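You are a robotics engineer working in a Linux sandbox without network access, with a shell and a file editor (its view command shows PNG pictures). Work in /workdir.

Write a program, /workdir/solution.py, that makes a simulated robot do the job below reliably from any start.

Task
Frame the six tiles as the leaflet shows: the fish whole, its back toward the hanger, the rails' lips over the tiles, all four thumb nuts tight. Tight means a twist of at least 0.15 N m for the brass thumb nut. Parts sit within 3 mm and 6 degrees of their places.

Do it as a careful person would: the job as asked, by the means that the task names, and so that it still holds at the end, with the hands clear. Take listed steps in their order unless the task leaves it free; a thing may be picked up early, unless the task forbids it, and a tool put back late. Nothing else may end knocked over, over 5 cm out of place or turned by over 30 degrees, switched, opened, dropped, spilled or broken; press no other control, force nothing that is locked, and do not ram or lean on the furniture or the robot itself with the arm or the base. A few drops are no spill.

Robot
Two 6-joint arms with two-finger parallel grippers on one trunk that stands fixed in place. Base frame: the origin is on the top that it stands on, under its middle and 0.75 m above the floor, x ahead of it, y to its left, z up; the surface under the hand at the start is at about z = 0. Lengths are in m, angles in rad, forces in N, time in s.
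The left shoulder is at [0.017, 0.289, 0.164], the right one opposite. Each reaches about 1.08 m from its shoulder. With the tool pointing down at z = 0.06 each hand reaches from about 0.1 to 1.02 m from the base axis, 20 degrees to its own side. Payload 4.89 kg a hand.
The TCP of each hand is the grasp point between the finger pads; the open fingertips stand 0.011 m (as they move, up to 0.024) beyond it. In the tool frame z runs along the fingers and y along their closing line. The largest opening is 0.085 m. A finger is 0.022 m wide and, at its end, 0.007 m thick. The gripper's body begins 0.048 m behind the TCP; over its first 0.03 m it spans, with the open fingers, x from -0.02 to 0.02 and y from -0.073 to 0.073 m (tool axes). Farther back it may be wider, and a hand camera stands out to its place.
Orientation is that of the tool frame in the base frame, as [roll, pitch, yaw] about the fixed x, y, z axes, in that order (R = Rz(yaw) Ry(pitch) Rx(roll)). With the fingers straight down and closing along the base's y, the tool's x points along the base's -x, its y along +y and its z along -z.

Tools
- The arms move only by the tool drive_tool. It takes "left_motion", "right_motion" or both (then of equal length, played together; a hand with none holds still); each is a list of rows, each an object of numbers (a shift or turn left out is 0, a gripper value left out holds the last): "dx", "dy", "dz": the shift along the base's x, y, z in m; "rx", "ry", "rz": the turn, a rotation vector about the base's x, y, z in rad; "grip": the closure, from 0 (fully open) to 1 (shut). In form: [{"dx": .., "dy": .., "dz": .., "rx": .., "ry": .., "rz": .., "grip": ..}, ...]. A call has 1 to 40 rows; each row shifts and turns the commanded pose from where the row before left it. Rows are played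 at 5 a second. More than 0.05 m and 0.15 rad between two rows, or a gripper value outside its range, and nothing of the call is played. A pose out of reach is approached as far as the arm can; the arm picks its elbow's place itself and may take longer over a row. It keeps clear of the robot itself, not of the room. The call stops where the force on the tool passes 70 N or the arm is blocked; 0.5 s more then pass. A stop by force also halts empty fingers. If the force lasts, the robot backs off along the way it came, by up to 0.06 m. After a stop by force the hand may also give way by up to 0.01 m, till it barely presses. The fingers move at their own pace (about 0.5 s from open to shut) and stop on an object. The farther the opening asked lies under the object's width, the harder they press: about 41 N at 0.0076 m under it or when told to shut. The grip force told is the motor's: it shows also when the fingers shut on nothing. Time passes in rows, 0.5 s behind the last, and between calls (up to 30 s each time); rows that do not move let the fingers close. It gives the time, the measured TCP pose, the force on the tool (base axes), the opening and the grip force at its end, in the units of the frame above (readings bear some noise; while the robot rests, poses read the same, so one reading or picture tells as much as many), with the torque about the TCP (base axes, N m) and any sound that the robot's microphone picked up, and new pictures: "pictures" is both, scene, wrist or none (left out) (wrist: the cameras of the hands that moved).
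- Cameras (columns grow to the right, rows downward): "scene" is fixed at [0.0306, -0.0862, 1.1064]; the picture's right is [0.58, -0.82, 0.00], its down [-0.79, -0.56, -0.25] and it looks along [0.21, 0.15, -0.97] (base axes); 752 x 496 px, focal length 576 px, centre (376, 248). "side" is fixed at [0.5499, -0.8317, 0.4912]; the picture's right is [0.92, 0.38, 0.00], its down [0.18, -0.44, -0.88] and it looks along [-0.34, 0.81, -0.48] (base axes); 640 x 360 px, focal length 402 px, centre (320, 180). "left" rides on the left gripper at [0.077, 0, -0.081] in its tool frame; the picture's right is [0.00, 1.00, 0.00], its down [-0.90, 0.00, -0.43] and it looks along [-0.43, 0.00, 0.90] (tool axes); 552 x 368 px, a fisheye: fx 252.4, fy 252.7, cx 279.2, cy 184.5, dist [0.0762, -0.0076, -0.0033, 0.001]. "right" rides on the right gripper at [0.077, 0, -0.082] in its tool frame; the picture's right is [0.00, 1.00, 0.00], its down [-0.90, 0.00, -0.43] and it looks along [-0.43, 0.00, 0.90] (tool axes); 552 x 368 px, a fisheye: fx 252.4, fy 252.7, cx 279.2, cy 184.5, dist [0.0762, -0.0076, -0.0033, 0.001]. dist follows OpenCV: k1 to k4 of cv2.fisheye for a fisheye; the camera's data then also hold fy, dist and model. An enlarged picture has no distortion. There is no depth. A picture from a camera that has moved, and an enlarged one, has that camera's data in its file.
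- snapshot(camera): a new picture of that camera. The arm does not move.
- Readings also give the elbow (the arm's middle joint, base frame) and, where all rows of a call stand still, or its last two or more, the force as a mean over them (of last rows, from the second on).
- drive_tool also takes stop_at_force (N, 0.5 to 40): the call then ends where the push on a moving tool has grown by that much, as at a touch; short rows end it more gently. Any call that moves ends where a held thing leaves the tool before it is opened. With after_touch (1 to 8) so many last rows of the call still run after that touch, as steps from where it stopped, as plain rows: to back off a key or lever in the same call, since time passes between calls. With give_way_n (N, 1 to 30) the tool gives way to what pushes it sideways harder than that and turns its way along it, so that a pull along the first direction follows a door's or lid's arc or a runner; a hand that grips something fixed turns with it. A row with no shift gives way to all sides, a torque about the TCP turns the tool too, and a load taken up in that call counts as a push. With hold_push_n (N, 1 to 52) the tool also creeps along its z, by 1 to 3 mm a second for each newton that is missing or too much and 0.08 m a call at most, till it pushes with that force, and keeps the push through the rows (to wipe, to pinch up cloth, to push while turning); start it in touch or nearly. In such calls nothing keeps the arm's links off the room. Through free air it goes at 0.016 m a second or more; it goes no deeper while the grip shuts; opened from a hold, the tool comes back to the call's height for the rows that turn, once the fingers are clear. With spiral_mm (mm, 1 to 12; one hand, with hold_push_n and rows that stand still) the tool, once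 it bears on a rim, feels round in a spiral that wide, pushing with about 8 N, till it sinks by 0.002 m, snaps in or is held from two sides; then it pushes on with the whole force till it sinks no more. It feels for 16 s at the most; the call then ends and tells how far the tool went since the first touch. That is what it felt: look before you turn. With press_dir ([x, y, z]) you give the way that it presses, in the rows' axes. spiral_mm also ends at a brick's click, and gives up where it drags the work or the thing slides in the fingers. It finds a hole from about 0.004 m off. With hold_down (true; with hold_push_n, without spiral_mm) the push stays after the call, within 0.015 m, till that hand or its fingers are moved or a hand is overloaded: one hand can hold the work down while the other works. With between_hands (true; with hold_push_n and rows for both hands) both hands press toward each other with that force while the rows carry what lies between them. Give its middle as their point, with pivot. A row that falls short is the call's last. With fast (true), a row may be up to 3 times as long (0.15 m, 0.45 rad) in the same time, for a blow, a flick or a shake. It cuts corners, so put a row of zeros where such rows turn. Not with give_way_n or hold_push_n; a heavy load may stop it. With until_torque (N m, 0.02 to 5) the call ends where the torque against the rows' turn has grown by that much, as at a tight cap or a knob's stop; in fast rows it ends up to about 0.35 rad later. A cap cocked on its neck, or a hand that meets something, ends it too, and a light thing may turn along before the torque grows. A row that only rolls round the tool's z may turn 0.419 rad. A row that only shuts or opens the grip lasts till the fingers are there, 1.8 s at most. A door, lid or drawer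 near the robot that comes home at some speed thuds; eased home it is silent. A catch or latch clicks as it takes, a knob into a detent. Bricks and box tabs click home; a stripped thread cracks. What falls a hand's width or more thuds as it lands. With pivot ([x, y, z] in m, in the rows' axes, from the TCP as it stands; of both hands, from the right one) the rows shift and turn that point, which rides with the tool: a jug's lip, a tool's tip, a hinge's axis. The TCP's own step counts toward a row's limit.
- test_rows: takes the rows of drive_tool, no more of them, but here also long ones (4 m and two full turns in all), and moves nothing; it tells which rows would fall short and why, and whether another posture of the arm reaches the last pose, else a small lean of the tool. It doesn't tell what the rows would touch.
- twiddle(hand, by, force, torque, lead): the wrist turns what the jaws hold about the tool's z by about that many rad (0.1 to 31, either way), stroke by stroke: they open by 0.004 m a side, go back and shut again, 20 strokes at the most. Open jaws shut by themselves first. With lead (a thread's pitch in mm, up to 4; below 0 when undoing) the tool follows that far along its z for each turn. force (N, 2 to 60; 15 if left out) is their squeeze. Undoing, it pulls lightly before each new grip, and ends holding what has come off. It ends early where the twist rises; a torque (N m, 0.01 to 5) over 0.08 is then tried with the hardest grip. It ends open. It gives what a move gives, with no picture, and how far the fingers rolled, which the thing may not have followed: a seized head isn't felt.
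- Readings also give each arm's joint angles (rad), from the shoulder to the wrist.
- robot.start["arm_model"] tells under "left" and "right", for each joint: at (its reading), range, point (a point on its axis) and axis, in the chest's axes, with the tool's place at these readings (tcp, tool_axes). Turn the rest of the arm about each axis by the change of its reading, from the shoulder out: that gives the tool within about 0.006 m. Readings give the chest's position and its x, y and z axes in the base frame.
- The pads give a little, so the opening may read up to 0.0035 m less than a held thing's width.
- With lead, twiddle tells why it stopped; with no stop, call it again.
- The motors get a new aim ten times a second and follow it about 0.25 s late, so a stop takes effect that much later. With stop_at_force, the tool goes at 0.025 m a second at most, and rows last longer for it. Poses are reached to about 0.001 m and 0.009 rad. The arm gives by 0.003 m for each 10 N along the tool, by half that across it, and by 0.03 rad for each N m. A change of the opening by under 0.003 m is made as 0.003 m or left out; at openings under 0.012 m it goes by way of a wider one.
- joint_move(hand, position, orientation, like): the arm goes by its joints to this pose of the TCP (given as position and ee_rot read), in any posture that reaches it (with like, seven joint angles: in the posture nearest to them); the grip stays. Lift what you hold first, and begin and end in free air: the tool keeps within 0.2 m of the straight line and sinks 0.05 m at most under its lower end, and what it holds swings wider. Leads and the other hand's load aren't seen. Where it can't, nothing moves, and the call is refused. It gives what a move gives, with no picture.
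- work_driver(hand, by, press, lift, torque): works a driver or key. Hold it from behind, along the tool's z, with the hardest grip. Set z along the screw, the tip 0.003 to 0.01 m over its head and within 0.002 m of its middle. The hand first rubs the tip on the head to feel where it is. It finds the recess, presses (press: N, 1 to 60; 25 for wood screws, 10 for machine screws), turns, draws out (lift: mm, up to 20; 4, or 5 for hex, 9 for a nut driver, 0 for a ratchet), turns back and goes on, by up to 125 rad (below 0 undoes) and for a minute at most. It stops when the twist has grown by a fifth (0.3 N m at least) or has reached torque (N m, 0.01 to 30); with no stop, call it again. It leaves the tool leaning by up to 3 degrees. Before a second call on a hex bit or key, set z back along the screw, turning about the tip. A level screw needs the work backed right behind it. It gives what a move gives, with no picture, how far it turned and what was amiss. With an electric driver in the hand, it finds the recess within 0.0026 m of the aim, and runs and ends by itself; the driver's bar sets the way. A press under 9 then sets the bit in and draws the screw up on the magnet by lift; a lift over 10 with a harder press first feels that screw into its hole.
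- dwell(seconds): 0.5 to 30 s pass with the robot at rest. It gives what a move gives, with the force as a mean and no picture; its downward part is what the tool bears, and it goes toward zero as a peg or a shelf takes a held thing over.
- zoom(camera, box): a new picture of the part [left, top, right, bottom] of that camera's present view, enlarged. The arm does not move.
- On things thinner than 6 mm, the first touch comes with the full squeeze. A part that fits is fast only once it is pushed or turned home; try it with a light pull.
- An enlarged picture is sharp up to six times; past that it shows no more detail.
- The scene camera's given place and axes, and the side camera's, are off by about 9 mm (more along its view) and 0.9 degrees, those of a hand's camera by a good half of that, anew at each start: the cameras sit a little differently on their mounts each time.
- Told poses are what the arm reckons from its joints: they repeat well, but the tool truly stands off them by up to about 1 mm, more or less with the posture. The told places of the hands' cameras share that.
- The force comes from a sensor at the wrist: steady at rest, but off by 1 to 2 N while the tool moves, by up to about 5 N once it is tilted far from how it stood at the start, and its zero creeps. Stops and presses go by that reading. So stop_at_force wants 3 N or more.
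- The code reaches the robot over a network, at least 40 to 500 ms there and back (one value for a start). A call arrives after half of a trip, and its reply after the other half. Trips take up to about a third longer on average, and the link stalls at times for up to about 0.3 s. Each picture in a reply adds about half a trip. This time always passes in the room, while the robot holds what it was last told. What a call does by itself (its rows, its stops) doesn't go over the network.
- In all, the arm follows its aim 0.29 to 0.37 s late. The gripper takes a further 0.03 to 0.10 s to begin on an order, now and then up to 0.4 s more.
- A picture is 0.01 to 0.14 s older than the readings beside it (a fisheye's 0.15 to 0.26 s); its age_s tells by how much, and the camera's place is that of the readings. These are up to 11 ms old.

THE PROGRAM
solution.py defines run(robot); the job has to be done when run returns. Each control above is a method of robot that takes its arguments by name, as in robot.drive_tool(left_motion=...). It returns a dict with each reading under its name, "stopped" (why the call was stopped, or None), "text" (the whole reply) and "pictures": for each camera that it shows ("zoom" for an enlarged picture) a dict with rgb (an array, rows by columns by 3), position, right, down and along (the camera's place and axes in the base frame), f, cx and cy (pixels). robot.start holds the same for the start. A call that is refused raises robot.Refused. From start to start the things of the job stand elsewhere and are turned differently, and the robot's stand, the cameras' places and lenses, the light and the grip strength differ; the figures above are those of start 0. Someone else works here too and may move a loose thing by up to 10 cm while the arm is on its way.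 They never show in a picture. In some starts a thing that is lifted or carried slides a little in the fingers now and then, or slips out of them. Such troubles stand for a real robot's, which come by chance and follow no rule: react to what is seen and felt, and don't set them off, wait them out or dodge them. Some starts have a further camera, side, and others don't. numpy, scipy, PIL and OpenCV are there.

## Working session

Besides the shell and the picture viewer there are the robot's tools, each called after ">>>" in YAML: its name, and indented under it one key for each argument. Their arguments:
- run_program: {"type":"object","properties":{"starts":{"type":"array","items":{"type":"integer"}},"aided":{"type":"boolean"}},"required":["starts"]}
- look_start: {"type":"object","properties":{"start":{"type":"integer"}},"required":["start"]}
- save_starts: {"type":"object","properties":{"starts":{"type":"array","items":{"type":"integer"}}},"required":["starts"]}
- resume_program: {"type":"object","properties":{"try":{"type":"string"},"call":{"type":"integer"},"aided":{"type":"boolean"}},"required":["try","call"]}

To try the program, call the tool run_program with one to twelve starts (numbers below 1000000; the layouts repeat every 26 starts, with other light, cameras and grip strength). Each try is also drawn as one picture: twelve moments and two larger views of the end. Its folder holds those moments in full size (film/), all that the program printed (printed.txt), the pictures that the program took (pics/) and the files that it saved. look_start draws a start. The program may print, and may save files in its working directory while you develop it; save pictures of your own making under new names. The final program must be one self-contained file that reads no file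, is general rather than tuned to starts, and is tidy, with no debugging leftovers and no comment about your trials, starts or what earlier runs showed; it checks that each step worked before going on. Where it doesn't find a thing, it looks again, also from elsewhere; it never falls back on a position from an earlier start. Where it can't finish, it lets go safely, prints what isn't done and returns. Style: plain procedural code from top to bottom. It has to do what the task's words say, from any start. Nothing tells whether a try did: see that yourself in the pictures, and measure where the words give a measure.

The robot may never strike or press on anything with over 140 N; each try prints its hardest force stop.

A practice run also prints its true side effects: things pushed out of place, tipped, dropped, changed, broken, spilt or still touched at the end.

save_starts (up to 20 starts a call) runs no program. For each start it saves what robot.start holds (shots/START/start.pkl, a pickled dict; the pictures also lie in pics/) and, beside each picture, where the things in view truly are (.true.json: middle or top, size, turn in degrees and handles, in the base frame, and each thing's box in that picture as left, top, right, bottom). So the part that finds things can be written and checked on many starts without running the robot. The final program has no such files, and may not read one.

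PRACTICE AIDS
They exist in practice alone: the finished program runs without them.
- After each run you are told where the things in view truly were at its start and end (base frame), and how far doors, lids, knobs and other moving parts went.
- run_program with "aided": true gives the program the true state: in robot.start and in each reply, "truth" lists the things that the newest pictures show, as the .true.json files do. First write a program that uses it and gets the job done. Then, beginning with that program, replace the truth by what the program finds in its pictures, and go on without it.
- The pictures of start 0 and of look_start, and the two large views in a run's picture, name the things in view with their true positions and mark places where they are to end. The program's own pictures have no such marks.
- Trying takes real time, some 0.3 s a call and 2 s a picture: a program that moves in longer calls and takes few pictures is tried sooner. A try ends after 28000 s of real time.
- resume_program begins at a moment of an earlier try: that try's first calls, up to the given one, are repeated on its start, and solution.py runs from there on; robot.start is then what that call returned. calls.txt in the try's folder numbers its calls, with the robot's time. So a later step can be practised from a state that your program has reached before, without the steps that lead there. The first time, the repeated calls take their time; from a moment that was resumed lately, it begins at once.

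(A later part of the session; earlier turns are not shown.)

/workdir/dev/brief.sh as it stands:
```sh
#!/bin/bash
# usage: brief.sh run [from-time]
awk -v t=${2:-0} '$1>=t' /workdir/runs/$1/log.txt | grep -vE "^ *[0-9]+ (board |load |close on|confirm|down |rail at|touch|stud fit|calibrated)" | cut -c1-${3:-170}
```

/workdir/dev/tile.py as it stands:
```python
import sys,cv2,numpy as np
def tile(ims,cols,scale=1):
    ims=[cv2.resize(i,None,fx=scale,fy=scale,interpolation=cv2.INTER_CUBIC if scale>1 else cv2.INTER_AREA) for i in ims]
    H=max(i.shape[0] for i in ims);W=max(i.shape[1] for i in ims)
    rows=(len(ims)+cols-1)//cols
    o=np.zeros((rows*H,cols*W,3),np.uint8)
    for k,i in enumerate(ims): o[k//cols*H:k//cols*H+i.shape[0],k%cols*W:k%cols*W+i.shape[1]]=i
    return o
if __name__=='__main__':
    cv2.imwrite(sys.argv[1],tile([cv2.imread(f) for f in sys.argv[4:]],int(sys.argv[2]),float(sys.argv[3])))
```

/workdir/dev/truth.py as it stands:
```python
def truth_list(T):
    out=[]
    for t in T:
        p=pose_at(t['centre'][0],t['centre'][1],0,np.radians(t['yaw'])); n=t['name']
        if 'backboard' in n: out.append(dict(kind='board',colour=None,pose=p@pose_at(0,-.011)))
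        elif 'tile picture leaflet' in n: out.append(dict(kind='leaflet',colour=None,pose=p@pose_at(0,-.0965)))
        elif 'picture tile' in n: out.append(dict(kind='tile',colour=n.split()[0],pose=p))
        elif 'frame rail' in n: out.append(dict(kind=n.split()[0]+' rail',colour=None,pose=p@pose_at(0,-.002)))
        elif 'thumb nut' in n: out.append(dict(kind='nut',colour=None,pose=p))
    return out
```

View /workdir/runs/036_start28/film.png

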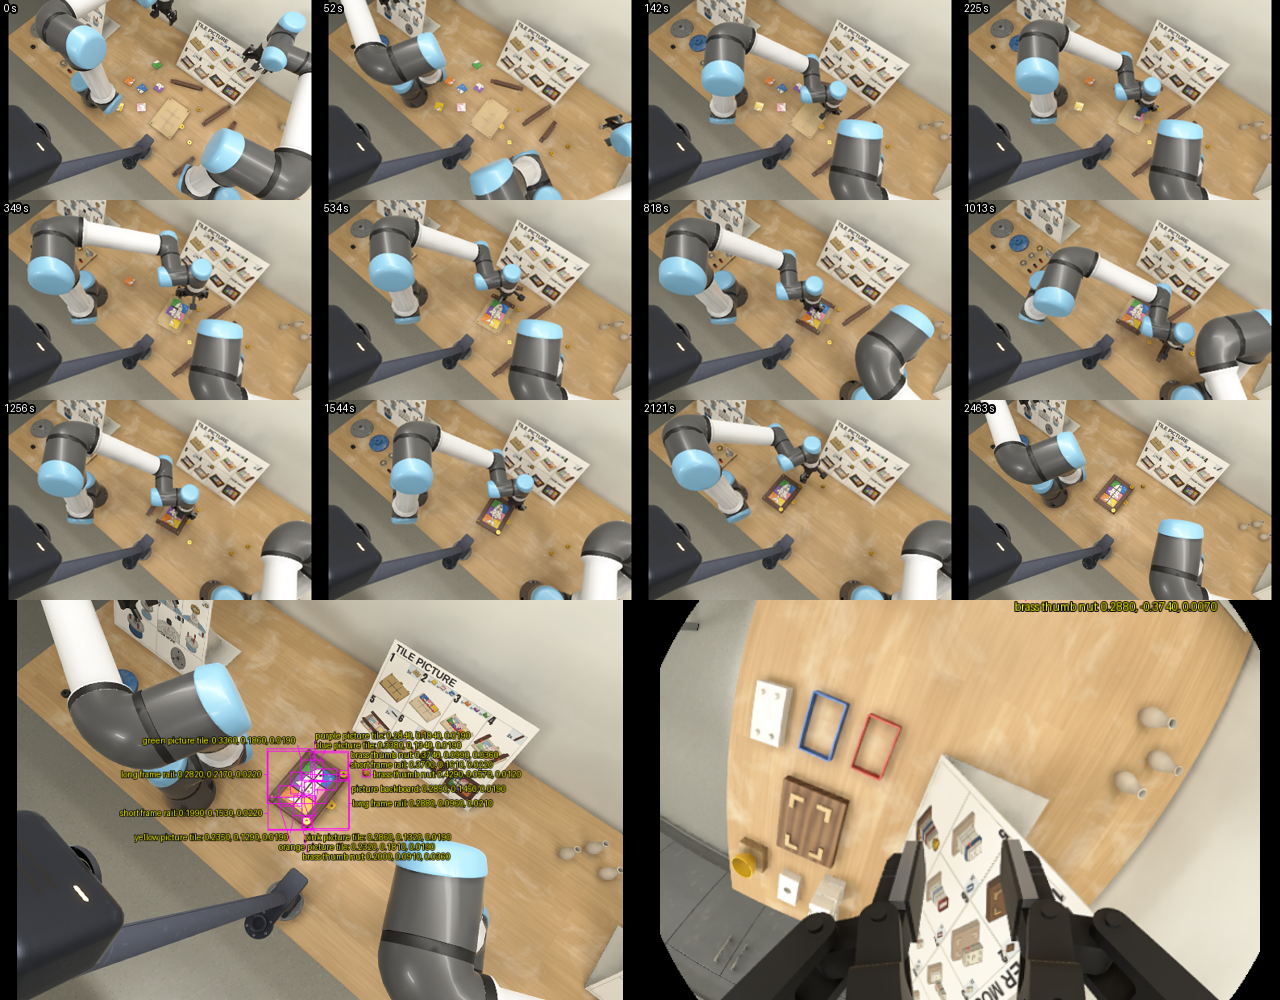

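```bash
cd /workdir; sed -n 325,402p runs/036_start28/log.txt | cut -c1-200
```

```text
1250 STATE 811 pink tile real 777
1258 board [-0.3, -0.2, 0.1, 0.3, -0.0, -0.0] 0.913 0.921 [-0.11, -0.048, -0.04]
1258 slot pink tile [0.3, 0.2, -0.2, -0.2, 0.3, -0.1] 0.955
1258 STATE 815 blue tile real 781
1261 board [0.0, 0.3, -0.0, 0.2, -0.0, -0.0] 0.953 0.956 [-0.174, 0.122, 0.032]
1261 slot blue tile [0.5, -0.3, -0.3, -0.0, 0.1, 0.1] 1
1261 STATE 819 yellow tile real 783
1265 board [0.7, -0.2, -0.1, 0.0, -0.2, -0.1] 0.765 0.596 [-0.364, 0.003, -0.068]
1265 slot yellow tile [-0.7, -0.4, -0.0, 0.2, 0.3, 0.1] 0.948
1265 STATE 823 purple tile real 785
1269 board [-0.8, 0.1, -0.3, -0.2, -0.1, 0.1] 0.887 0.773 [-0.084, 0.095, -0.109]
1269 slot purple tile [0.3, -0.2, -0.9, 0.1, -0.0, 0.1] 0.869
1269 STATE 827 green tile real 787
1272 board [-0.1, -0.0, 0.2, 0.1, -0.2, -0.2] 0.928 0.924 [-0.145, -0.095, -0.062]
1272 slot green tile [0.8, 0.3, -0.4, 0.0, -0.2, 0.1] 0.968
1272 STATE 831 orange tile real 789
1276 board [0.6, -0.2, 0.4, -0.3, -0.0, 0.2] 0.854 0.492 [0.052, 0.115, -0.563]
1276 slot orange tile [0.6, 0.4, -1.0, -0.2, -0.1, -0.3] 0.923
1276 STATE 835 long rail at the back real 791
1276 plan long rail at the belly left [0.26, 0.118, 0.033, -2.986, -0.0, 0.0] [0.26, 0.044, 0.047, -3.0, -0.0, 0.0] 1 0
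1279 confirm long rail None 0.613 [-0.3, 1.2, 0.6, -0.0, 0.0, 0.2]
1283 close on left [0.069, 0.078, -0.394, -4.18, 1.0, 3.593] 0.0261 38.3
1286 load [0.1, -0.7, 0.3, -0.1, 1.1, 0.0] 0.839
1286 board [-0.5, -0.2, 0.1, -0.1, 0.1, 0.1] 0.962 0.969 [-0.085, -0.043, 0.05]
1291 rail at [0.759, 0.205, 11.268, 4.079, -4.0, 1.593] [-0.1, 0.8, -0.4] [-0.11, 0.0, 0.0]
1293 rail at [0.659, 1.305, 3.668, 0.079, -2.0, 3.593] [1.2, 0.7, 0.3] [-0.16, -0.08, -0.03]
1299 rubbed [0.459, 1.705, 0.668, 2.079, 9.0, 8.593] [-1.9, 2.7, 7.3] [-0.18, -0.28, 0.01]
1302 board [-0.3, -0.2, 0.4, -0.2, 0.1, -0.1] 0.921 0.94 [-0.175, 0.223, -0.307]
1302 slot long rail at the belly [0.6, -0.3, 0.9, -0.0, 0.6, 0.1] 0.82
1302 STATE 856 thumb nut 1 real 812
1302 plan thumb nut 1 left [0.194, -0.168, 0.029, -2.793, -0.0, 0.0] [0.192, -0.088, 0.058, -1.255, -0.0, 0.0] 1 2.44
1307 confirm nut None 0.973 [-2.8, -0.1, 0.0, 0.0, -0.0, -0.0]
1311 close on left [-0.248, 0.033, 0.096, -1.066, 1.0, -1.593] 0.0237 39.1
1317 load [-1.3, -0.8, -0.2, -0.1, 0.4, 0.0] 0.9
1317 board [1.6, 0.3, 0.4, 0.2, 0.2, 0.0] 0.716 0.562 [-0.707, -0.007, -0.462]
1317 stud fit [0.2, 0.5, 0.0, -0.0, -0.0, -0.0] 1
1324 touch 0 4 8
1329 touch 0 0 7.8
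1332 touch 1.4 0 10.1
1336 touch -1.4 0 8.3
1340 touch 0 1.4 10.2
1343 touch 0 -1.4 10
1345 load [-2.0, -0.8, -1.4, -0.1, -0.1, -0.0] 0.8
1345 board [0.3, -0.3, 0.2, 0.1, 0.0, -0.3] 0.786 0.54 [-0.307, 0.235, -0.209]
1345 stud fit [0.7, 0.3, -0.0, 0.0, -0.0, -0.0] 0.959
1352 touch 0 4 8.97
1355 touch 0 0 6.67
1458 run down 39.8 True [-0.6, 0.3, -6.3, 10.0, 4.0, -2.0]
1460 tight [0.11, 0.26] 0.01
1463 board [0.2, 1.9, 0.4, 0.1, -0.0, 0.6] 0.737 0.494 [-0.455, 0.104, -0.443]
1463 slot thumb nut 1 [-0.1, -1.6, 0.5, 1.1, -0.0, -0.0] 0.711
1463 STATE 951 thumb nut 1 real 935
1463 plan thumb nut 4 left [0.374, -0.101, 0.029, -1.396, -0.0, 0.0] [0.363, -0.065, 0.058, -0.901, -0.0, 0.0] 1 2.44
1466 confirm nut None 0.95 [-0.8, -0.2, 0.0, 0.0, 0.0, 0.0]
1471 close on left [0.65, -0.081, -0.304, -0.329, 0.0, -1.593] 0.0237 38.7
1474 load [-0.7, -0.8, -0.3, -0.1, 0.0, 0.0] 0.911
1474 board doubtful 0.7 0.597
1474 board [-1.0, 0.4, 0.5, 0.0, 0.3, -0.1] 0.7 0.493 [0.203, -0.069, -0.324]
1474 stud fit [-1.0, -0.3, -0.0, 0.0, -0.0, -0.0] 1
1481 touch 0 4 7.21
1485 touch 0 0 5.21
1584 run down 38.1 True [-0.3, 0.6, -6.5, 10.0, 1.0, -3.185]
1585 tight [0.25] 0.03
1588 board doubtful 0.697 0.78
1588 board [0.0, -0.0, 0.1, 0.0, 0.2, 0.1] 0.697 0.422 [-0.04, -0.074, -0.223]
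1588 slot thumb nut 4 [0.8, -0.6, 0.0, 0.4, 0.1, -0.0] 0.675
1588 STATE 1013 thumb nut 1 real 1040
1588 plan thumb nut 2 right [0.372, -0.424, 0.029, -0.0, -0.0, 0.0] [0.346, 0.057, 0.058, 0.495, -0.0, 0.0] 1 2.44
1601 confirm nut None 0.969 [0.8, 1.1, -0.0, -0.0, 0.0, 0.0]
1608 close on right [0.844, -0.178, 0.396, -1.593, 7.0, 3.593] 0.0237 38.9
1618 INJECT nut [-86.4, -61.0, 84.9, -0.3, -0.4, -159.9]
1619 DROPPED nut [0.345, 0.056, 0.085, 0.498, -0.005, 0.004]
1619 MISLAID [345.1, 56.1, 84.8, 0.3, -0.2, 28.5] True
1619 STATE 1028 thumb nut 1 real 1054
1647 examine nut None [383.2, -81.9, 7.0, 0.0, 0.0, 0.0] [368.3, -72.6, 28.0, 6.3, -108.3, -127.3] 0.728
1647 STATE 1043 thumb nut 1 real 1068
1647 plan detour left [0.381, -0.048, 0.053, -0.661, -0.579, -0.859] [0.401, -0.136, 0.027, -0.668, 0.524, 0.0] 0.877 None
1667 close on left [0.084, -0.147, 3.453, 3.454, -7.127, -6.074] 0.0123 38.6
```

```bash
cd /workdir; cat dev/data.py; dev/brief.sh 036_start32 | grep -n "STOP\|INJECT\|MISLAID\|examine\|set down\|plan \|shove\|towed" | cut -c1-180 | tail -80
```

```text
exec(open('/workdir/dev/head.py').read())
FILES=[f for f in sorted(glob.glob('/workdir/runs/010_start*/D.pkl')+glob.glob('/workdir/runs/016_start*/D.pkl')) if '010_start4' not in f]
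def load(f):
    D=pickle.load(open(f,'rb'))
    return D
def lit(v):
    v['log']=np.log(v['rgb'].astype(np.float32)+25); return v
def name(f): return f.split('/')[-2]
def run_views(run):
    D=pickle.load(open(f'/workdir/runs/{run}/D.pkl','rb'))
    return D
def V(v):
    v=dict(v); v['rgb']=cv2.imdecode(v['jpg'],1); v['blockers']=list(v['blockers']); return lit(v)
def state(v):
    cell['steps']=leaflet_steps(); cell['board']=v['board']
    for st in cell['steps']:
        for s in st: s['filled']=s['name'] in v['filled']
def drop_sets(runs=None):
    out=[]
    for f in sorted(glob.glob('/workdir/runs/*/D.pkl')):
        run=name(f)
        if run<'024' or (runs and not any(run.startswith(r) for r in runs)): continue
        last=None
        for v in pickle.load(open(f,'rb')):
            if 'drop' in v:
                if last is None or not np.array_equal(last,v['place']): out.append((run,[]))
                out[-1][1].append(v); last=v['place']
    return out
def true_of(v):
    kind,col=v['drop']; key={'tile':f'{col} picture tile','nut':'brass thumb nut'}.get(kind) or kind.replace(' ',' frame ')
    T=[t for t in v['truth'] if t['name']==key]
    return min(T,key=lambda t:np.linalg.norm(t['centre'][:2]-v['place'][:2,3])) if T else None
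2: 127 plan detour left [0.122, 0.005, 0.025, -0.759, 0.524, 0.0] [0.173, -0.003, 0.025, -0.759, 0.524, 0.0] 1 None
3: 155 set down [168.9, -0.1, -0.1, 0.1, 0.1, -133.5] True -0.125
5: 158 plan pink tile left [0.169, -0.0, 0.026, -0.758, -0.0, 0.0] [0.331, 0.026, 0.04, -0.1, -0.0, 0.0] 1 0
8: 182 plan blue tile left [0.201, 0.198, 0.026, -0.544, -0.0, 0.0] [0.337, 0.08, 0.04, -1.668, -0.0, 0.0] 1 0
11: 207 plan yellow tile right [0.277, 0.287, 0.026, -0.187, -0.0, 0.0] [0.326, -0.025, 0.04, -1.666, -0.0, 0.0] 1 0
12: 238 INJECT tile [52.0, 26.8, 85.6, 0.0, -0.2, -0.3]
14: 240 MISLAID [326.1, -24.2, 85.6, -0.2, -0.2, -95.8] True
16: 278 examine tile yellow [326.2, -26.4, 17.6, -11.7, 1.7, 79.6] [325.7, -25.1, 23.5, 120.6, -133.4, -0.0] 0.788
22: 308 plan purple tile left [0.423, -0.144, 0.026, -2.087, -0.0, 0.0] [0.278, 0.033, 0.04, -0.097, -0.0, 0.0] 1 0
23: 321 INJECT tile [150.7, 125.8, 84.5, 0.0, -0.6, -17.0]
25: 322 MISLAID [415.2, -132.1, 84.4, -0.5, -0.5, -112.6] True
27: 337 examine tile purple [414.9, -132.7, 5.0, 0.0, 0.0, 157.9] [415.4, -132.6, 9.4, -35.0, -176.4, 0.4] 0.751
29: 337 plan purple tile left [0.415, -0.133, 0.026, 1.18, -0.0, 0.0] [0.278, 0.033, 0.04, -3.238, -0.0, 0.0] 1 0
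32: 368 plan green tile left [0.332, 0.391, 0.026, -2.358, -0.0, 0.0] [0.283, 0.093, 0.04, -3.238, -0.0, 0.0] 1 0
37: 412 plan orange tile left [0.135, -0.113, 0.026, -3.702, -0.0, 0.0] [0.272, -0.026, 0.04, -0.097, -0.0, 0.0] 1 0
44: 461 plan short rail at the tail left [0.203, -0.295, 0.033, -0.165, -0.0, 0.0] [0.296, -0.054, 0.047, -0.098, -0.0, 0.0] 1 0
47: 490 plan detour left [0.263, -0.458, 0.029, -1.442, -0.524, 0.0] [0.261, -0.324, 0.029, -1.442, -0.524, 0.0] 1 None
48: 507 set down [259.8, -330.7, -0.9, 0.0, -0.3, -82.7] True -0.946
50: 509 plan short rail at the head left [0.262, -0.33, 0.033, -1.443, -0.0, 0.0] [0.313, 0.115, 0.047, -3.237, -0.0, 0.0] 1 0
51: 527 INJECT short rail [-84.1, 0.3, 84.0, 0.4, 0.1, -90.1]
53: 528 MISLAID [313.2, 113.8, 83.9, -0.4, 0.3, 174.4] True
55: 569 examine short rail None [312.7, 112.5, 23.7, -84.8, 5.3, -1.4] [313.4, 116.3, 21.8, -0.2, 18.0, 173.5] 0.649
57: 569 plan detour left [0.314, 0.12, 0.051, -3.24, -0.0, 0.206] [0.32, 0.178, 0.03, -3.237, -0.0, 0.0] 1 None
58: 592 set down [320.2, 179.8, 15.9, -1.2, -0.4, 174.6] True 15
59: 593 STOP stopped in row 1 (left hand): the force on the tool passed its limit at 70 N (the readings are from after the stop); the commanded pose is now the mea
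60: 594 MISLAID [320.2, 179.8, 15.9, -1.2, -0.4, 174.6] True
78: 681 examine short rail None [321.9, 191.7, 10.5, -90.4, 4.9, -4.4] [321.5, 184.6, 11.1, 5.9, 124.7, 124.2] 0.677
80: 681 plan detour right [0.322, 0.192, 0.04, 3.046, 0.0, 0.004] [0.318, 0.283, 0.031, 3.047, -0.0, -0.873] 0.449 None
81: 716 set down [320.5, 300.5, 6.7, 2.8, 59.2, 164.3] True -0.466
82: 719 MISLAID [320.5, 300.5, 6.7, 2.8, 59.2, 164.3] True
96: 780 examine short rail None [319.3, 296.4, 7.5, 0.0, 0.0, 174.8] [319.4, 298.3, 0.3, 0.3, 2.7, 174.8] 0.632
98: 780 plan short rail at the head left [0.319, 0.296, 0.033, -0.09, -0.0, 0.0] [0.319, 0.164, 0.047, -0.101, -0.0, 0.0] 1 0
99: 794 INJECT short rail [-85.0, 0.6, 84.9, -0.4, 0.6, 90.2]
101: 796 MISLAID [319.9, 163.9, 84.8, 0.1, 0.6, -5.5] True
103: 837 examine short rail None [321.1, 173.4, 11.7, -7.0, -140.1, 107.0] [320.3, 166.2, 14.3, 0.3, 1.4, 174.1] 0.652
107: 849 plan long rail at the back left [0.47, 0.263, 0.033, -2.818, -0.0, 0.0] [0.37, 0.074, 0.047, -1.672, -0.0, 0.0] 1 0
108: 864 INJECT long rail [-199.6, 138.6, 84.7, -0.1, -0.4, -65.9]
110: 865 MISLAID [469.1, 264.2, 84.7, -0.5, -0.2, -161.7] True
112: 900 examine long rail None [458.2, 293.1, 10.9, -74.2, -11.2, 13.5] [460.3, 286.7, 11.6, -70.3, -10.1, 14.2] 0.562
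114: 900 plan detour left [0.46, 0.287, 0.033, 0.285, -0.0, 0.335] [0.413, 0.32, 0.03, 0.285, -0.0, 0.873] 1 None
115: 920 set down [409.0, 329.5, 7.5, -40.2, -5.5, 15.9] True -4.05
116: 923 MISLAID [409.0, 329.5, 7.5, -40.2, -5.5, 15.9] True
118: 950 examine long rail None [409.3, 327.1, 7.5, 0.0, 0.0, 17.2] [409.7, 325.7, 0.9, 1.1, 0.3, 17.2] 0.606
120: 950 plan long rail at the back left [0.409, 0.328, 0.033, 0.3, -0.0, 0.0] [0.371, 0.074, 0.047, 1.463, -0.0, 0.0] 1 0
124: 981 plan long rail at the belly right [0.443, -0.431, 0.033, -1.701, -0.0, 0.0] [0.254, 0.084, 0.047, -1.665, -0.0, 0.0] 1 0
125:1006 INJECT long rail [-0.9, -60.0, 84.5, 0.4, -0.2, -0.1]
127:1008 MISLAID [253.5, 85.3, 84.4, 0.1, -0.5, -95.5] True
129:1045 examine long rail None [254.8, 84.5, 34.7, -28.5, 31.0, -91.4] [249.4, 84.4, 29.1, -25.9, 28.3, -92.1] 0.811
131:1045 plan detour left [0.271, 0.082, 0.057, 1.48, -0.0, 0.597] [0.172, 0.09, 0.035, 1.48, -0.0, 0.0] 0.323 None
132:1072 set down [169.4, 89.2, 0.1, 0.0, -0.0, -95.0] True 0.0637
146:1101 plan long rail at the belly left [0.172, 0.089, 0.033, -1.658, -0.0, 0.0] [0.253, 0.085, 0.047, -1.666, -0.0, 0.0] 1 0
149:1121 plan thumb nut 3 left [0.166, -0.215, 0.029, -1.396, -0.0, 0.0] [0.242, -0.001, 0.058, -1.317, -0.0, 0.0] 1 2.44
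154:1260 plan thumb nut 1 right [0.316, -0.483, 0.029, 0.0, -0.0, 0.0] [0.365, -0.012, 0.058, 0.432, -0.0, 0.0] 1 2.44
155:1285 INJECT nut [284.4, 59.9, 85.1, -0.1, 0.1, 109.9]
157:1286 MISLAID [345.6, -208.4, 85.1, 0.0, 0.1, 14.7] True
159:1308 examine nut None [345.1, -208.6, 7.0, 0.0, 0.0, 0.0] [345.2, -208.5, 0.1, -0.2, -0.5, -1.8] 0.796
161:1308 plan thumb nut 1 right [0.345, -0.208, 0.029, 0.256, -0.0, 0.0] [0.365, -0.012, 0.058, 0.432, -0.0, 0.0] 1 2.44
162:1325 INJECT nut [86.3, 61.9, 85.0, 0.1, 0.5, 120.0]
164:1326 MISLAID [365.6, -11.3, 84.9, 0.3, 0.2, 24.8] True
166:1349 examine nut None [215.9, -9.9, 7.0, 0.0, 0.0, -0.0] [241.4, -1.2, 29.0, 8.6, 0.3, 175.4] 0.701
167:1377 examine nut None [367.9, 1.7, 41.9, -59.6, -108.1, -127.3] [365.2, -4.6, 40.2, 35.8, 112.5, 114.6] 0.825
169:1377 plan detour left [0.375, 0.013, 0.056, 1.07, 0.873, -0.0] [0.417, -0.046, 0.025, -2.071, -0.698, 0.0] 0.945 None
170:1417 set down [409.9, -60.2, 4.4, 0.5, -0.9, 61.3] True 0.254
172:1419 plan thumb nut 1 left [0.41, -0.06, 0.029, -1.723, -0.0, 0.0] [0.366, -0.013, 0.058, -0.969, -0.0, 0.0] 1 2.44
177:1555 plan thumb nut 4 right [0.375, -0.336, 0.029, -0.0, -0.0, 0.0] [0.381, 0.163, 0.058, 0.429, -0.0, 0.0] 1 2.44
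182:1692 plan thumb nut 2 right [0.542, -0.291, 0.029, 0.698, -0.0, 0.0] [0.257, 0.174, 0.058, 0.778, -0.0, 0.0] 0.999 2.44
```

```bash
cd /workdir; dev/brief.sh 036_start27 | tail -50 | cut -c1-180; echo; dev/brief.sh 036_start30 | grep -n "STOP\|INJECT\|MISLAID\|examine\|set down\|plan \|shove\|towed\|handed" | cut -c1-180 | sed -n 20,110p
```

```text
1030 plan long rail at the back left [0.433, -0.08, 0.033, -1.571, -0.0, 0.0] [0.349, 0.056, 0.047, -1.578, -0.0, 0.0] 1 0
1035 MISLAID [435.1, -80.3, 0.0, 0.0, 0.0, 90.0] False
1035 STATE 568 long rail at the back real 562
1051 examine long rail None [433.0, -80.0, 7.5, 0.0, 0.0, 90.0] [434.9, -80.2, 0.1, -0.6, -0.5, 90.1] 0.761
1051 STATE 580 long rail at the back real 573
1051 plan long rail at the back left [0.433, -0.08, 0.033, 1.573, -0.0, 0.0] [0.349, 0.056, 0.047, 1.563, -0.0, 0.0] 1 0
1056 MISLAID [434.9, -80.2, 0.0, 0.0, 0.0, 90.1] False
1056 STATE 583 long rail at the back real 575
1086 examine long rail None [432.9, -80.1, 7.5, 0.0, 0.0, 90.0] [434.9, -80.3, -0.1, 0.8, 0.8, 90.0] 0.792
1086 STATE 595 long rail at the back real 593
1086 plan long rail at the back left [0.433, -0.08, 0.033, -1.571, -0.0, 0.0] [0.349, 0.056, 0.047, -1.578, -0.0, 0.0] 1 0
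1092 MISLAID [434.9, -80.3, 0.0, 0.0, 0.0, 90.0] False
1092 STATE 598 long rail at the back real 596
1118 examine long rail None [432.8, -80.2, 7.5, 0.0, 0.0, 90.0] [435.9, -80.5, 0.2, -3.3, -3.2, 89.9] 0.835
1118 STATE 610 long rail at the back real 609
1118 plan detour left [0.432, -0.081, 0.029, 1.57, -0.0, -0.073] [0.378, -0.18, 0.029, 1.57, -0.0, 0.0] 1 None
1139 set down [381.0, -180.6, 0.8, -0.4, -0.1, 89.9] True 0.692
1142 STATE 623 long rail at the back real 621
1142 plan long rail at the back left [0.379, -0.181, 0.033, 1.57, -0.0, 0.0] [0.349, 0.056, 0.047, 1.563, -0.0, 0.0] 1 0
1144 MISLAID [381.0, -180.6, 0.0, 0.0, 0.0, 89.9] False
1144 STATE 626 long rail at the back real 622
1165 examine long rail None [379.3, -179.8, 7.5, 0.0, 0.0, 90.0] [380.9, -179.6, 0.5, 0.6, -0.0, 90.3] 0.855
1165 STATE 638 long rail at the back real 635
1165 plan long rail at the back left [0.379, -0.18, 0.033, 1.575, -0.0, 0.0] [0.349, 0.056, 0.047, 1.563, -0.0, 0.0] 1 0
1171 MISLAID [380.9, -179.6, 0.0, 0.0, 0.0, 90.3] False
1171 STATE 641 long rail at the back real 637
1192 examine long rail None [379.2, -179.9, 7.5, 0.0, 0.0, 90.0] [381.6, -179.6, -0.1, -0.7, -0.5, 90.1] 0.776
1192 STATE 653 long rail at the back real 649
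1192 plan long rail at the back left [0.379, -0.18, 0.033, -1.569, -0.0, 0.0] [0.349, 0.056, 0.047, -1.578, -0.0, 0.0] 1 0
1198 MISLAID [381.6, -179.6, 0.0, 0.0, 0.0, 90.1] False
1198 STATE 656 long rail at the back real 651
1219 examine long rail None [379.2, -180.1, 7.5, 0.0, 0.0, 90.0] [381.1, -179.9, -0.6, 0.4, 0.4, 90.0] 0.856
1219 STATE 668 long rail at the back real 663
1219 plan long rail at the back left [0.379, -0.18, 0.033, 1.571, -0.0, 0.0] [0.349, 0.056, 0.047, 1.563, -0.0, 0.0] 1 0
1225 MISLAID [381.1, -179.9, 0.0, 0.0, 0.0, 90.0] False
1225 STATE 671 long rail at the back real 666
1256 examine long rail None [379.2, -179.8, 7.5, 0.0, 0.0, 90.0] [381.2, -180.0, -0.6, 0.1, 0.0, 90.1] 0.833
1256 STATE 684 long rail at the back real 680
1256 plan long rail at the back left [0.379, -0.18, 0.033, -1.57, -0.0, 0.0] [0.349, 0.056, 0.047, -1.578, -0.0, 0.0] 1 0
1263 MISLAID [381.2, -180.0, 0.0, 0.0, 0.0, 90.1] False
1263 STATE 687 long rail at the back real 683
1283 examine long rail None [379.1, -179.8, 7.5, 0.0, 0.0, 90.0] [381.1, -179.6, -0.4, -0.2, -0.3, 90.1] 0.8
1283 STATE 699 long rail at the back real 697
1283 plan long rail at the back left [0.379, -0.18, 0.033, -1.57, -0.0, 0.0] [0.349, 0.056, 0.047, -1.578, -0.0, 0.0] 1 0
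1290 MISLAID [381.1, -179.6, 0.0, 0.0, 0.0, 90.1] False
1290 STATE 702 long rail at the back real 699
1307 examine long rail None [379.2, -179.5, 7.5, 0.0, 0.0, 90.0] [381.2, -179.9, -0.1, 0.4, 0.4, 90.0] 0.718
1307 STATE 714 long rail at the back real 710
1307 plan long rail at the back left [0.379, -0.18, 0.033, -1.57, -0.0, 0.0] [0.349, 0.056, 0.047, -1.578, -0.0, 0.0] 1 0
1313 MISLAID [381.2, -179.9, 0.0, 0.0, 0.0, 90.0] False

52: 620 set down [259.6, 330.5, 1.1, 0.2, 0.1, 42.5] True 1.11
54: 622 plan green tile right [0.26, 0.33, 0.026, 2.313, -0.0, 0.0] [0.229, 0.081, 0.04, -0.002, -0.0, 0.0] 1 0
55: 638 INJECT tile [-231.4, -6.7, 85.3, 0.4, -0.1, -179.2]
57: 640 MISLAID [249.5, 252.5, 85.3, -0.1, 0.3, 90.7] True
59: 697 examine tile green [248.9, 251.0, 5.0, 0.0, 0.0, -0.8] [249.2, 250.8, -0.7, 0.6, -0.4, -0.7] 0.735
61: 697 plan green tile right [0.249, 0.251, 0.026, 1.559, -0.0, 0.0] [0.229, 0.081, 0.04, -0.002, -0.0, 0.0] 1 0
66: 743 plan orange tile left [0.468, 0.302, 0.026, 0.524, -0.0, 0.0] [0.22, -0.032, 0.04, 1.571, -0.0, 0.0] 1 0
75: 828 plan short rail at the tail left [0.118, -0.128, 0.033, 0.006, -0.0, 0.0] [0.257, -0.064, 0.047, 0.0, -0.0, 0.0] 1 0
78: 858 plan detour right [-0.017, -0.189, 0.029, -1.122, -0.262, 0.0] [0.141, -0.177, 0.029, -1.122, -0.262, 0.0] 1 None
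79: 889 set down [139.9, -179.5, -0.2, -0.0, 0.1, -64.5] True -0.242
81: 891 plan short rail at the head right [0.142, -0.179, 0.033, -1.125, -0.0, 0.0] [0.257, 0.106, 0.047, 3.14, -0.0, 0.0] 1 0
82: 912 INJECT short rail [-12.0, -29.3, 84.8, 0.2, 0.3, -152.9]
84: 913 MISLAID [227.1, 32.7, 84.8, -0.4, -0.1, 117.0] True
86: 963 examine short rail None [226.5, 33.4, 32.2, 5.6, 8.5, 117.0] [228.6, 34.6, 24.1, 0.0, -0.2, 117.2] 0.776
88: 963 plan detour left [0.227, 0.034, 0.053, 2.045, -0.0, -0.002] [0.138, 0.151, 0.029, 1.259, -0.0, 0.0] 1 None
89: 992 set down [139.5, 149.8, 0.2, 0.2, 0.1, 72.2] True 0.0851
102:1034 MISLAID [231.0, 72.6, 14.0, -0.0, -0.0, -90.2] True
104:1076 examine tile green [229.2, 74.7, 16.7, -5.8, 13.6, -177.8] [230.4, 71.8, 23.2, -0.0, 179.7, -1.1] 0.673
107:1083 MISLAID [230.8, 72.6, 14.0, -0.0, -0.0, -90.2] True
109:1119 examine tile green [229.4, 72.9, 17.4, -3.7, -6.6, 179.8] [230.5, 71.5, 13.9, 0.8, -0.0, -0.1] 0.749
112:1125 MISLAID [231.2, 72.4, 14.0, -0.0, -0.0, -90.1] True
114:1172 examine tile green [229.5, 72.4, 19.3, -5.9, -5.6, -179.7] [230.5, 71.5, 13.8, 0.7, 0.2, 0.0] 0.797
117:1177 MISLAID [230.9, 72.7, 14.0, -0.0, -0.0, -90.2] True
119:1211 examine tile green [228.6, 73.1, 20.4, 7.6, 0.0, 90.4] [230.2, 71.5, 13.6, -0.3, -0.9, 90.7] 0.716
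122:1221 MISLAID [231.0, 72.3, 14.0, -0.0, -0.0, -90.1] True
124:1264 examine tile green [229.6, 71.6, 18.5, -0.4, 177.9, 1.2] [230.7, 71.4, 24.1, -179.9, 0.1, -0.3] 0.74
127:1270 MISLAID [231.0, 72.5, 14.0, -0.0, -0.0, -90.2] True
129:1311 examine tile green [229.2, 74.4, 18.1, -9.2, 14.6, -177.6] [230.8, 71.3, 13.8, -2.0, -1.7, 179.8] 0.781
132:1320 MISLAID [231.2, 72.3, 14.0, -0.0, -0.0, -90.1] True
134:1361 examine tile green [229.2, 72.6, 18.7, 1.7, 6.9, -179.1] [230.9, 71.5, 13.7, 0.6, -0.1, 0.1] 0.751
137:1368 MISLAID [231.0, 72.6, 14.0, -0.0, -0.0, -90.2] True
139:1415 examine tile green [229.2, 72.7, 19.1, 6.6, 4.3, 179.8] [230.2, 71.5, 13.2, -0.6, 0.9, 180.0] 0.775
142:1421 MISLAID [231.1, 72.5, 14.0, -0.0, -0.0, -90.2] True
144:1456 examine tile green [228.9, 72.8, 20.3, 8.5, 0.7, 90.7] [230.5, 71.5, 23.9, -126.2, 126.2, 1.3] 0.827
147:1462 MISLAID [231.2, 72.4, 14.0, -0.0, -0.0, -90.2] True
149:1508 examine tile green [229.1, 72.8, 20.1, -5.2, -1.3, -179.4] [230.5, 71.4, 24.1, -179.2, -0.0, -0.0] 0.8
152:1514 MISLAID [231.2, 72.7, 14.0, -0.0, -0.0, -90.1] True
154:1553 examine tile green [229.4, 75.1, 16.6, -7.1, 14.6, -178.2] [230.6, 71.5, 13.7, 0.3, -1.9, 0.0] 0.724
157:1563 MISLAID [230.8, 72.5, 14.0, -0.0, -0.0, -90.1] True
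159:1609 examine tile green [229.0, 73.2, 17.6, -1.9, -6.8, 179.7] [230.6, 71.7, 13.6, 0.3, -0.2, -0.1] 0.717
162:1616 MISLAID [231.2, 72.6, 14.0, -0.0, -0.0, -90.2] True
164:1659 examine tile green [229.2, 72.8, 19.2, 6.2, 4.7, 179.6] [230.6, 71.6, 24.0, 179.7, -0.2, 0.1] 0.866
167:1667 MISLAID [230.9, 72.3, 14.0, -0.0, -0.0, -90.1] True
169:1704 examine tile green [228.5, 73.1, 20.0, -5.2, 8.4, -179.2] [230.4, 71.5, 23.8, 179.0, -1.0, 6.0] 0.738
172:1711 MISLAID [231.1, 72.6, 14.0, -0.0, -0.0, -90.1] True
174:1755 examine tile green [229.1, 73.2, 18.8, 6.0, 1.1, 179.7] [230.3, 71.6, 23.2, 0.0, 179.6, -1.1] 0.762
177:1762 MISLAID [231.0, 72.5, 14.0, -0.0, -0.0, -90.1] True
179:1805 examine tile green [229.4, 75.0, 17.0, -6.3, 14.9, -177.9] [230.2, 71.2, 23.6, -0.4, 178.7, 2.9] 0.816
182:1810 MISLAID [231.0, 72.4, 14.0, -0.0, -0.0, -90.2] True
184:1850 examine tile green [229.2, 73.3, 18.0, -2.8, -6.8, 179.7] [230.5, 71.5, 23.4, 179.7, -0.0, 0.5] 0.784
187:1855 MISLAID [231.1, 72.4, 14.0, -0.0, -0.0, -90.1] True
189:1897 examine tile green [229.1, 72.7, 19.0, -6.3, -4.5, -179.3] [229.8, 71.7, 24.1, -179.9, 0.1, -0.4] 0.719
192:1906 MISLAID [230.9, 72.6, 14.0, -0.0, -0.0, -90.1] True
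194:1949 examine tile green [228.6, 72.9, 20.0, 8.1, 0.7, 91.1] [230.5, 71.9, 13.5, 0.5, -0.2, -90.1] 0.73
197:1955 MISLAID [230.8, 72.4, 14.0, -0.0, -0.0, -90.1] True
199:1998 examine tile green [229.0, 73.7, 17.1, -5.1, 0.3, -179.9] [230.7, 71.7, 23.8, 179.7, -0.2, 0.7] 0.734
202:2006 MISLAID [231.0, 72.4, 14.0, -0.0, -0.0, -90.2] True
204:2043 examine tile green [229.3, 74.8, 16.7, -5.6, 13.5, -177.9] [230.9, 71.3, 23.7, -179.8, -0.2, -2.5] 0.727
207:2050 MISLAID [231.1, 72.6, 14.0, -0.0, -0.0, -90.2] True
209:2094 examine tile green [229.4, 72.6, 18.6, 1.9, 6.4, -178.7] [230.3, 71.5, 13.3, -0.7, 0.8, 179.9] 0.818
212:2101 MISLAID [230.8, 72.4, 14.0, -0.0, -0.0, -90.1] True
214:2146 examine tile green [229.1, 72.2, 19.3, -6.1, -7.7, -178.6] [230.4, 71.7, 13.9, 0.1, 2.9, -180.0] 0.783
217:2152 MISLAID [231.0, 72.5, 14.0, -0.0, -0.0, -90.1] True
219:2187 examine tile green [228.7, 72.7, 20.6, 8.2, -0.0, 91.1] [230.5, 71.3, 23.7, -127.3, 127.0, 1.4] 0.795
222:2192 MISLAID [230.9, 72.4, 14.0, -0.0, -0.0, -90.1] True
224:2234 examine tile green [229.3, 73.4, 17.6, 5.6, 1.1, 179.7] [230.1, 71.3, 23.5, -179.8, 0.1, -0.7] 0.797
227:2244 MISLAID [231.0, 72.7, 14.0, -0.0, -0.0, -90.2] True
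229:2286 examine tile green [228.8, 73.8, 20.0, -3.6, 13.7, -179.2] [230.5, 71.7, 13.6, 0.2, -0.5, -0.2] 0.74
232:2293 MISLAID [231.1, 72.5, 14.0, -0.0, -0.0, -90.1] True
234:2333 examine tile green [229.2, 73.5, 18.2, -3.0, -7.2, 179.8] [230.3, 71.4, 24.1, 0.1, 179.5, 1.2] 0.729
237:2342 MISLAID [231.1, 72.4, 14.0, -0.0, -0.0, -90.2] True
239:2386 examine tile green [229.3, 73.1, 19.3, 6.7, 2.0, 178.8] [230.8, 71.3, 23.9, -179.8, -0.3, -2.1] 0.754
242:2393 MISLAID [231.0, 72.7, 14.0, -0.0, -0.0, -90.1] True
244:2432 examine tile green [228.8, 73.0, 19.8, 6.9, -0.4, 90.9] [230.1, 71.6, 23.2, 127.0, 126.9, -0.0] 0.759
247:2439 MISLAID [231.1, 72.7, 14.0, -0.0, -0.0, -90.2] True
249:2484 examine tile green [228.8, 74.2, 19.8, 0.4, 7.0, -90.4] [230.7, 71.2, 13.4, -0.7, 0.2, 89.9] 0.804
252:2490 MISLAID [231.0, 72.5, 14.0, -0.0, -0.0, -90.2] True
254:2533 examine tile green [229.2, 74.7, 17.3, -5.9, 13.9, -177.8] [230.6, 71.6, 13.7, 0.4, 0.1, -179.9] 0.695
257:2539 MISLAID [230.9, 72.6, 14.0, -0.0, -0.0, -90.2] True
259:2576 examine tile green [229.2, 72.7, 18.1, 1.1, 6.9, -178.6] [230.5, 71.7, 23.8, 0.4, -179.6, -0.4] 0.666
262:2586 MISLAID [230.8, 72.6, 14.0, -0.0, -0.0, -90.2] True
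264:2635 examine tile green [229.0, 72.7, 19.0, -6.0, -5.7, -179.6] [230.3, 71.8, 23.3, 0.1, 179.5, 0.6] 0.729
267:2642 MISLAID [231.0, 72.5, 14.0, -0.0, -0.0, -90.1] True
269:2678 examine tile green [228.6, 72.8, 20.6, 9.3, 1.6, 90.4] [230.6, 71.6, 13.4, 1.7, -0.7, 90.1] 0.855
272:2686 MISLAID [231.1, 72.6, 14.0, -0.0, -0.0, -90.1] True
274:2726 examine tile green [228.8, 73.9, 20.3, -0.1, 7.6, -90.6] [230.4, 71.6, 13.8, -0.3, -1.2, 90.5] 0.665
277:2734 MISLAID [231.1, 72.5, 14.0, -0.0, -0.0, -90.1] True
279:2776 examine tile green [229.6, 74.7, 16.3, -3.7, 13.5, -178.1] [230.3, 71.5, 13.2, -0.4, -0.3, -0.0] 0.745
282:2782 MISLAID [231.1, 72.3, 14.0, -0.0, -0.0, -90.1] True
284:2819 examine tile green [229.3, 72.1, 18.6, 1.9, 6.2, -179.1] [230.7, 71.3, 13.5, -0.6, -0.4, -0.0] 0.744
287:2825 MISLAID [230.9, 72.6, 14.0, -0.0, -0.0, -90.2] True
```

View /workdir/runs/036_start27/film.png

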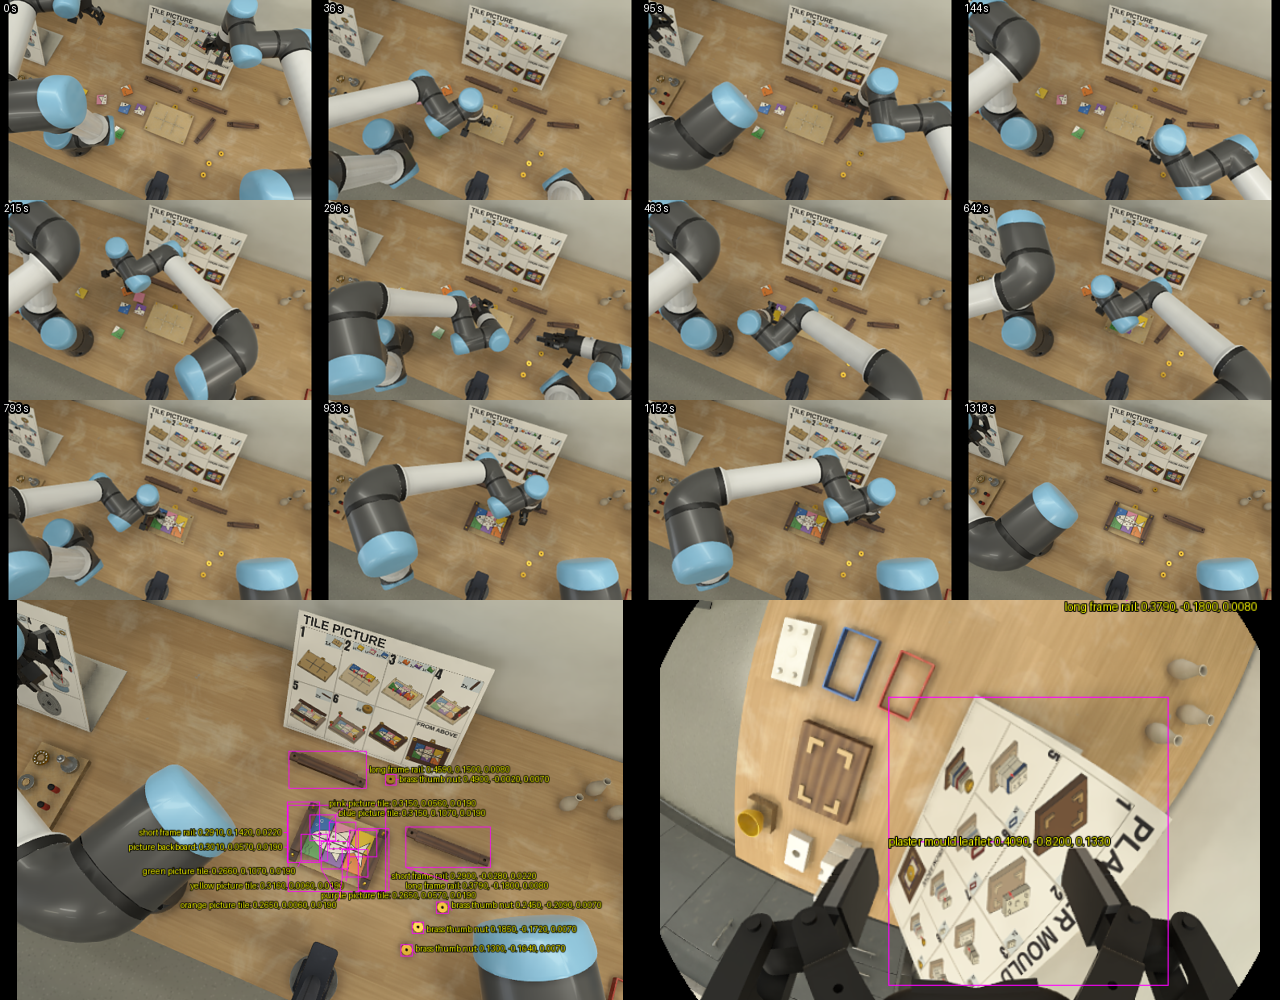

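```bash
cd /workdir; grep "confirm" runs/036_start27/log.txt | cut -c1-120 | head -30; grep -h "confirm .* rail" runs/03[0-6]*/log.txt | awk '{print $6}' | sort -n | awk '{a[NR]=$1} END{for(i=1;i<=NR;i++) printf "%s ",a[i]; print ""}'; cat dev/head.py; sed -n '/^ *992 /,/^1119/p' runs/036_start30/log.txt | cut -c1-150
```

```text
 149 confirm tile pink 0.945 [-0.6, 0.2, -0.2, -0.0, 0.0, -0.2]
 168 confirm tile pink 0.929 [-0.5, 0.9, -0.2, -0.0, -0.0, 0.0]
 307 confirm tile pink 0.964 [1.6, 0.2, -0.3, 0.0, -0.0, 89.7]
 310 confirm tile pink 0.964 [0.0, 0.3, -0.4, -0.0, -0.0, -0.1]
 338 confirm tile blue 0.86 [-0.0, -0.0, -0.2, 0.0, 0.0, 0.6]
 380 confirm tile yellow 0.891 [1.1, -0.6, -0.4, 0.0, -0.0, -0.0]
 410 confirm tile yellow 0.949 [-0.2, 0.7, -0.3, 0.0, -0.0, -0.1]
 483 confirm tile yellow 0.951 [0.3, 0.2, -0.3, -0.0, -0.0, 0.3]
 570 confirm tile purple 0.95 [-0.1, -0.4, -0.3, 0.0, 0.0, -0.2]
 602 confirm tile green 0.969 [-1.0, 0.0, -0.5, 0.0, -0.0, -0.4]
 684 confirm tile orange 0.967 [0.6, 1.1, -0.2, 0.0, -0.0, 0.2]
 773 confirm short rail None 0.645 [0.1, 0.6, -0.2, -0.0, -0.0, -0.2]
 804 confirm short rail None 0.645 [-7.2, 0.6, 0.2, 0.0, -0.1, -0.1]
 890 confirm long rail None 0 [-0.3, -0.4, 0.3, -0.0, -0.0, -0.0]
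 914 confirm long rail None 0 [0.1, -0.5, 0.3, 0.0, 0.0, -0.0]
 945 confirm long rail None 0 [0.1, 0.1, 0.3, -0.0, -0.1, -0.1]
 979 confirm long rail None 0 [0.2, -0.3, 0.3, -0.0, -0.0, 0.0]
1008 confirm long rail None 0 [0.3, 0.4, 0.5, 0.0, -0.1, 0.0]
1035 confirm long rail None 0 [0.4, 0.1, 0.2, -0.0, -0.1, 0.0]
1056 confirm long rail None 0 [0.1, -0.4, 0.3, 0.0, 0.0, -0.2]
1092 confirm long rail None 0 [0.4, -0.1, 0.4, -0.0, -0.1, 0.0]
1144 confirm long rail None 0 [0.9, -0.3, 0.1, 0.0, 0.1, 0.1]
1171 confirm long rail None 0 [-0.1, -0.5, -0.1, 0.0, 0.1, -0.2]
1198 confirm long rail None 0 [0.1, 0.3, 0.2, -0.0, -0.0, -0.0]
1225 confirm long rail None 0 [0.3, -0.4, -0.0, 0.0, 0.1, 0.0]
1263 confirm long rail None 0 [0.5, -0.0, 0.2, -0.0, -0.0, -0.0]
1290 confirm long rail None 0 [-0.1, -0.1, 0.3, -0.0, -0.0, -0.0]
1313 confirm long rail None 0 [0.3, 0.1, 0.2, -0.0, -0.1, 0.0]
0 0 0 0 0 0 0 0 0 0 0 0 0 0 0 0.386 0.386 0.44 0.455 0.477 0.477 0.507 0.53 0.534 0.537 0.544 0.551 0.563 0.569 0.571 0.573 0.575 0.593 0.602 0.605 0.607 0.613 0.615 0.615 0.634 0.635 0.641 0.645 0.645 0.645 0.649 0.651 0.652 0.652 0.667 0.671 0.677 0.679 0.681 0.682 0.687 0.693 0.697 0.703 0.704 0.709 0.71 0.717 0.72 0.723 0.723 0.725 0.742 0.744 0.744 0.753 0.769 0.834 
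import glob,pickle,sys
for f in sorted(glob.glob('/workdir/src/*.py')): exec(compile(open(f).read(),f,'exec'))
sys.path.insert(0,'/workdir/dev')
from tile import tile as montage
def ortho(view,pose,z,x0,x1,y0,y1,res):
    xs=np.arange(x0,x1,res)+res/2; ys=np.arange(y1,y0,-res)-res/2
    X,Y=np.meshgrid(xs,ys); P=np.stack([X,Y,0*X+z],-1)
    return sample(view['rgb'],project(view,moved(pose,P)))
def overlay(view,shape,pose,k=1,img=None,col=(255,0,0)):
    im=cv2.resize(view['rgb'],None,fx=k,fy=k,interpolation=cv2.INTER_CUBIC) if img is None else img
    p,d,r=edge_samples(view,shape,pose)
    for u in project(view,moved(pose,p)): cv2.circle(im,tuple(int(a) for a in np.round(((u+.5)*k-.5)*16)),10,col,-1,cv2.LINE_AA,4)
    return im
def save(name,ims,cols=3,k=1): cv2.imwrite('/workdir/tmp/'+name+'.png',montage(ims,cols,k)[...,::-1])
import json,time
exec(open('/workdir/dev/truth.py').read())
def layout(n):
    T=[]
    for f in glob.glob(f'/workdir/shots/{n}/pics/*.true.json'):
        for t in truth_list(json.load(open(f))['things']):
            if not any(t['kind']==u['kind'] and apart(t['pose'],u['pose'])<.003 for u in T): T.append(t)
    if not any(t['kind']=='leaflet' for t in T): T.append(dict(kind='leaflet',colour=None,pose=pose_at(.49,.03,0,-np.pi/2),guess=1))
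    return T
def fake_start(n):
    class R: start=pickle.load(open(f'/workdir/shots/{n}/start.pkl','rb'))
    begin(R); return R
 992 set down [139.5, 149.8, 0.2, 0.2, 0.1, 72.2] True 0.0851
 995 STATE 509 pink tile real 535
1003 board [-1.0, 1.7, -0.3, 0.2, 0.1, -0.2] 0.803 0.953 [-0.058, -0.022, -0.12]
1003 slot pink tile [0.1, -0.5, -0.1, -0.3, 0.3, 0.1] 0.898
1003 STATE 513 blue tile real 539
1008 board [-0.6, -0.3, -0.7, 0.1, 0.1, 0.0] 0.867 0.885 [-0.213, -0.117, -0.141]
1008 slot blue tile [1.2, 0.1, -0.2, -0.5, 1.3, -0.1] 0.887
1008 STATE 517 yellow tile real 541
1013 board [0.3, 0.4, -0.4, 0.2, -0.1, 0.0] 0.747 0.713 [-0.239, -0.058, -0.274]
1013 slot yellow tile [-0.2, 0.5, -0.4, 0.2, 0.1, -0.3] 0.88
1013 STATE 521 purple tile real 544
1018 board [0.3, -0.2, 0.4, -0.2, 0.0, -0.0] 0.831 0.852 [-0.042, 0.005, -0.03]
1018 slot purple tile [0.1, -1.7, -0.3, 0.1, 0.5, 0.2] 0.713
1024 nudge [0.0, -1.0] 1.84 2.19
1029 board [-0.0, 0.2, 0.3, -0.3, 0.0, 0.0] 0.793 0.841 [-0.063, -0.057, 0.009]
1029 slot purple tile [0.6, 0.3, -0.8, 0.2, 0.2, 0.1] 0.777
1029 STATE 533 green tile real 553
1034 board [-0.3, -0.5, -0.2, 0.0, 0.2, -0.1] 0.833 0.883 [-0.329, -0.37, -0.018]
1034 slot green tile None 0
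1034 MISLAID [231.0, 72.6, 14.0, -0.0, -0.0, -90.2] True
1034 STATE 537 green tile real 556
1076 examine tile green [229.2, 74.7, 16.7, -5.8, 13.6, -177.8] [230.4, 71.8, 23.2, -0.0, 179.7, -1.1] 0.673
1076 STATE 555 green tile real 577
1083 board [-0.5, -0.6, -0.1, -0.0, 0.1, -0.1] 0.829 0.884 [-0.379, -0.412, 0.037]
1083 slot green tile None 0
1083 MISLAID [230.8, 72.6, 14.0, -0.0, -0.0, -90.2] True
1083 STATE 559 green tile real 580
1119 examine tile green [229.4, 72.9, 17.4, -3.7, -6.6, 179.8] [230.5, 71.5, 13.9, 0.8, -0.0, -0.1] 0.749
```

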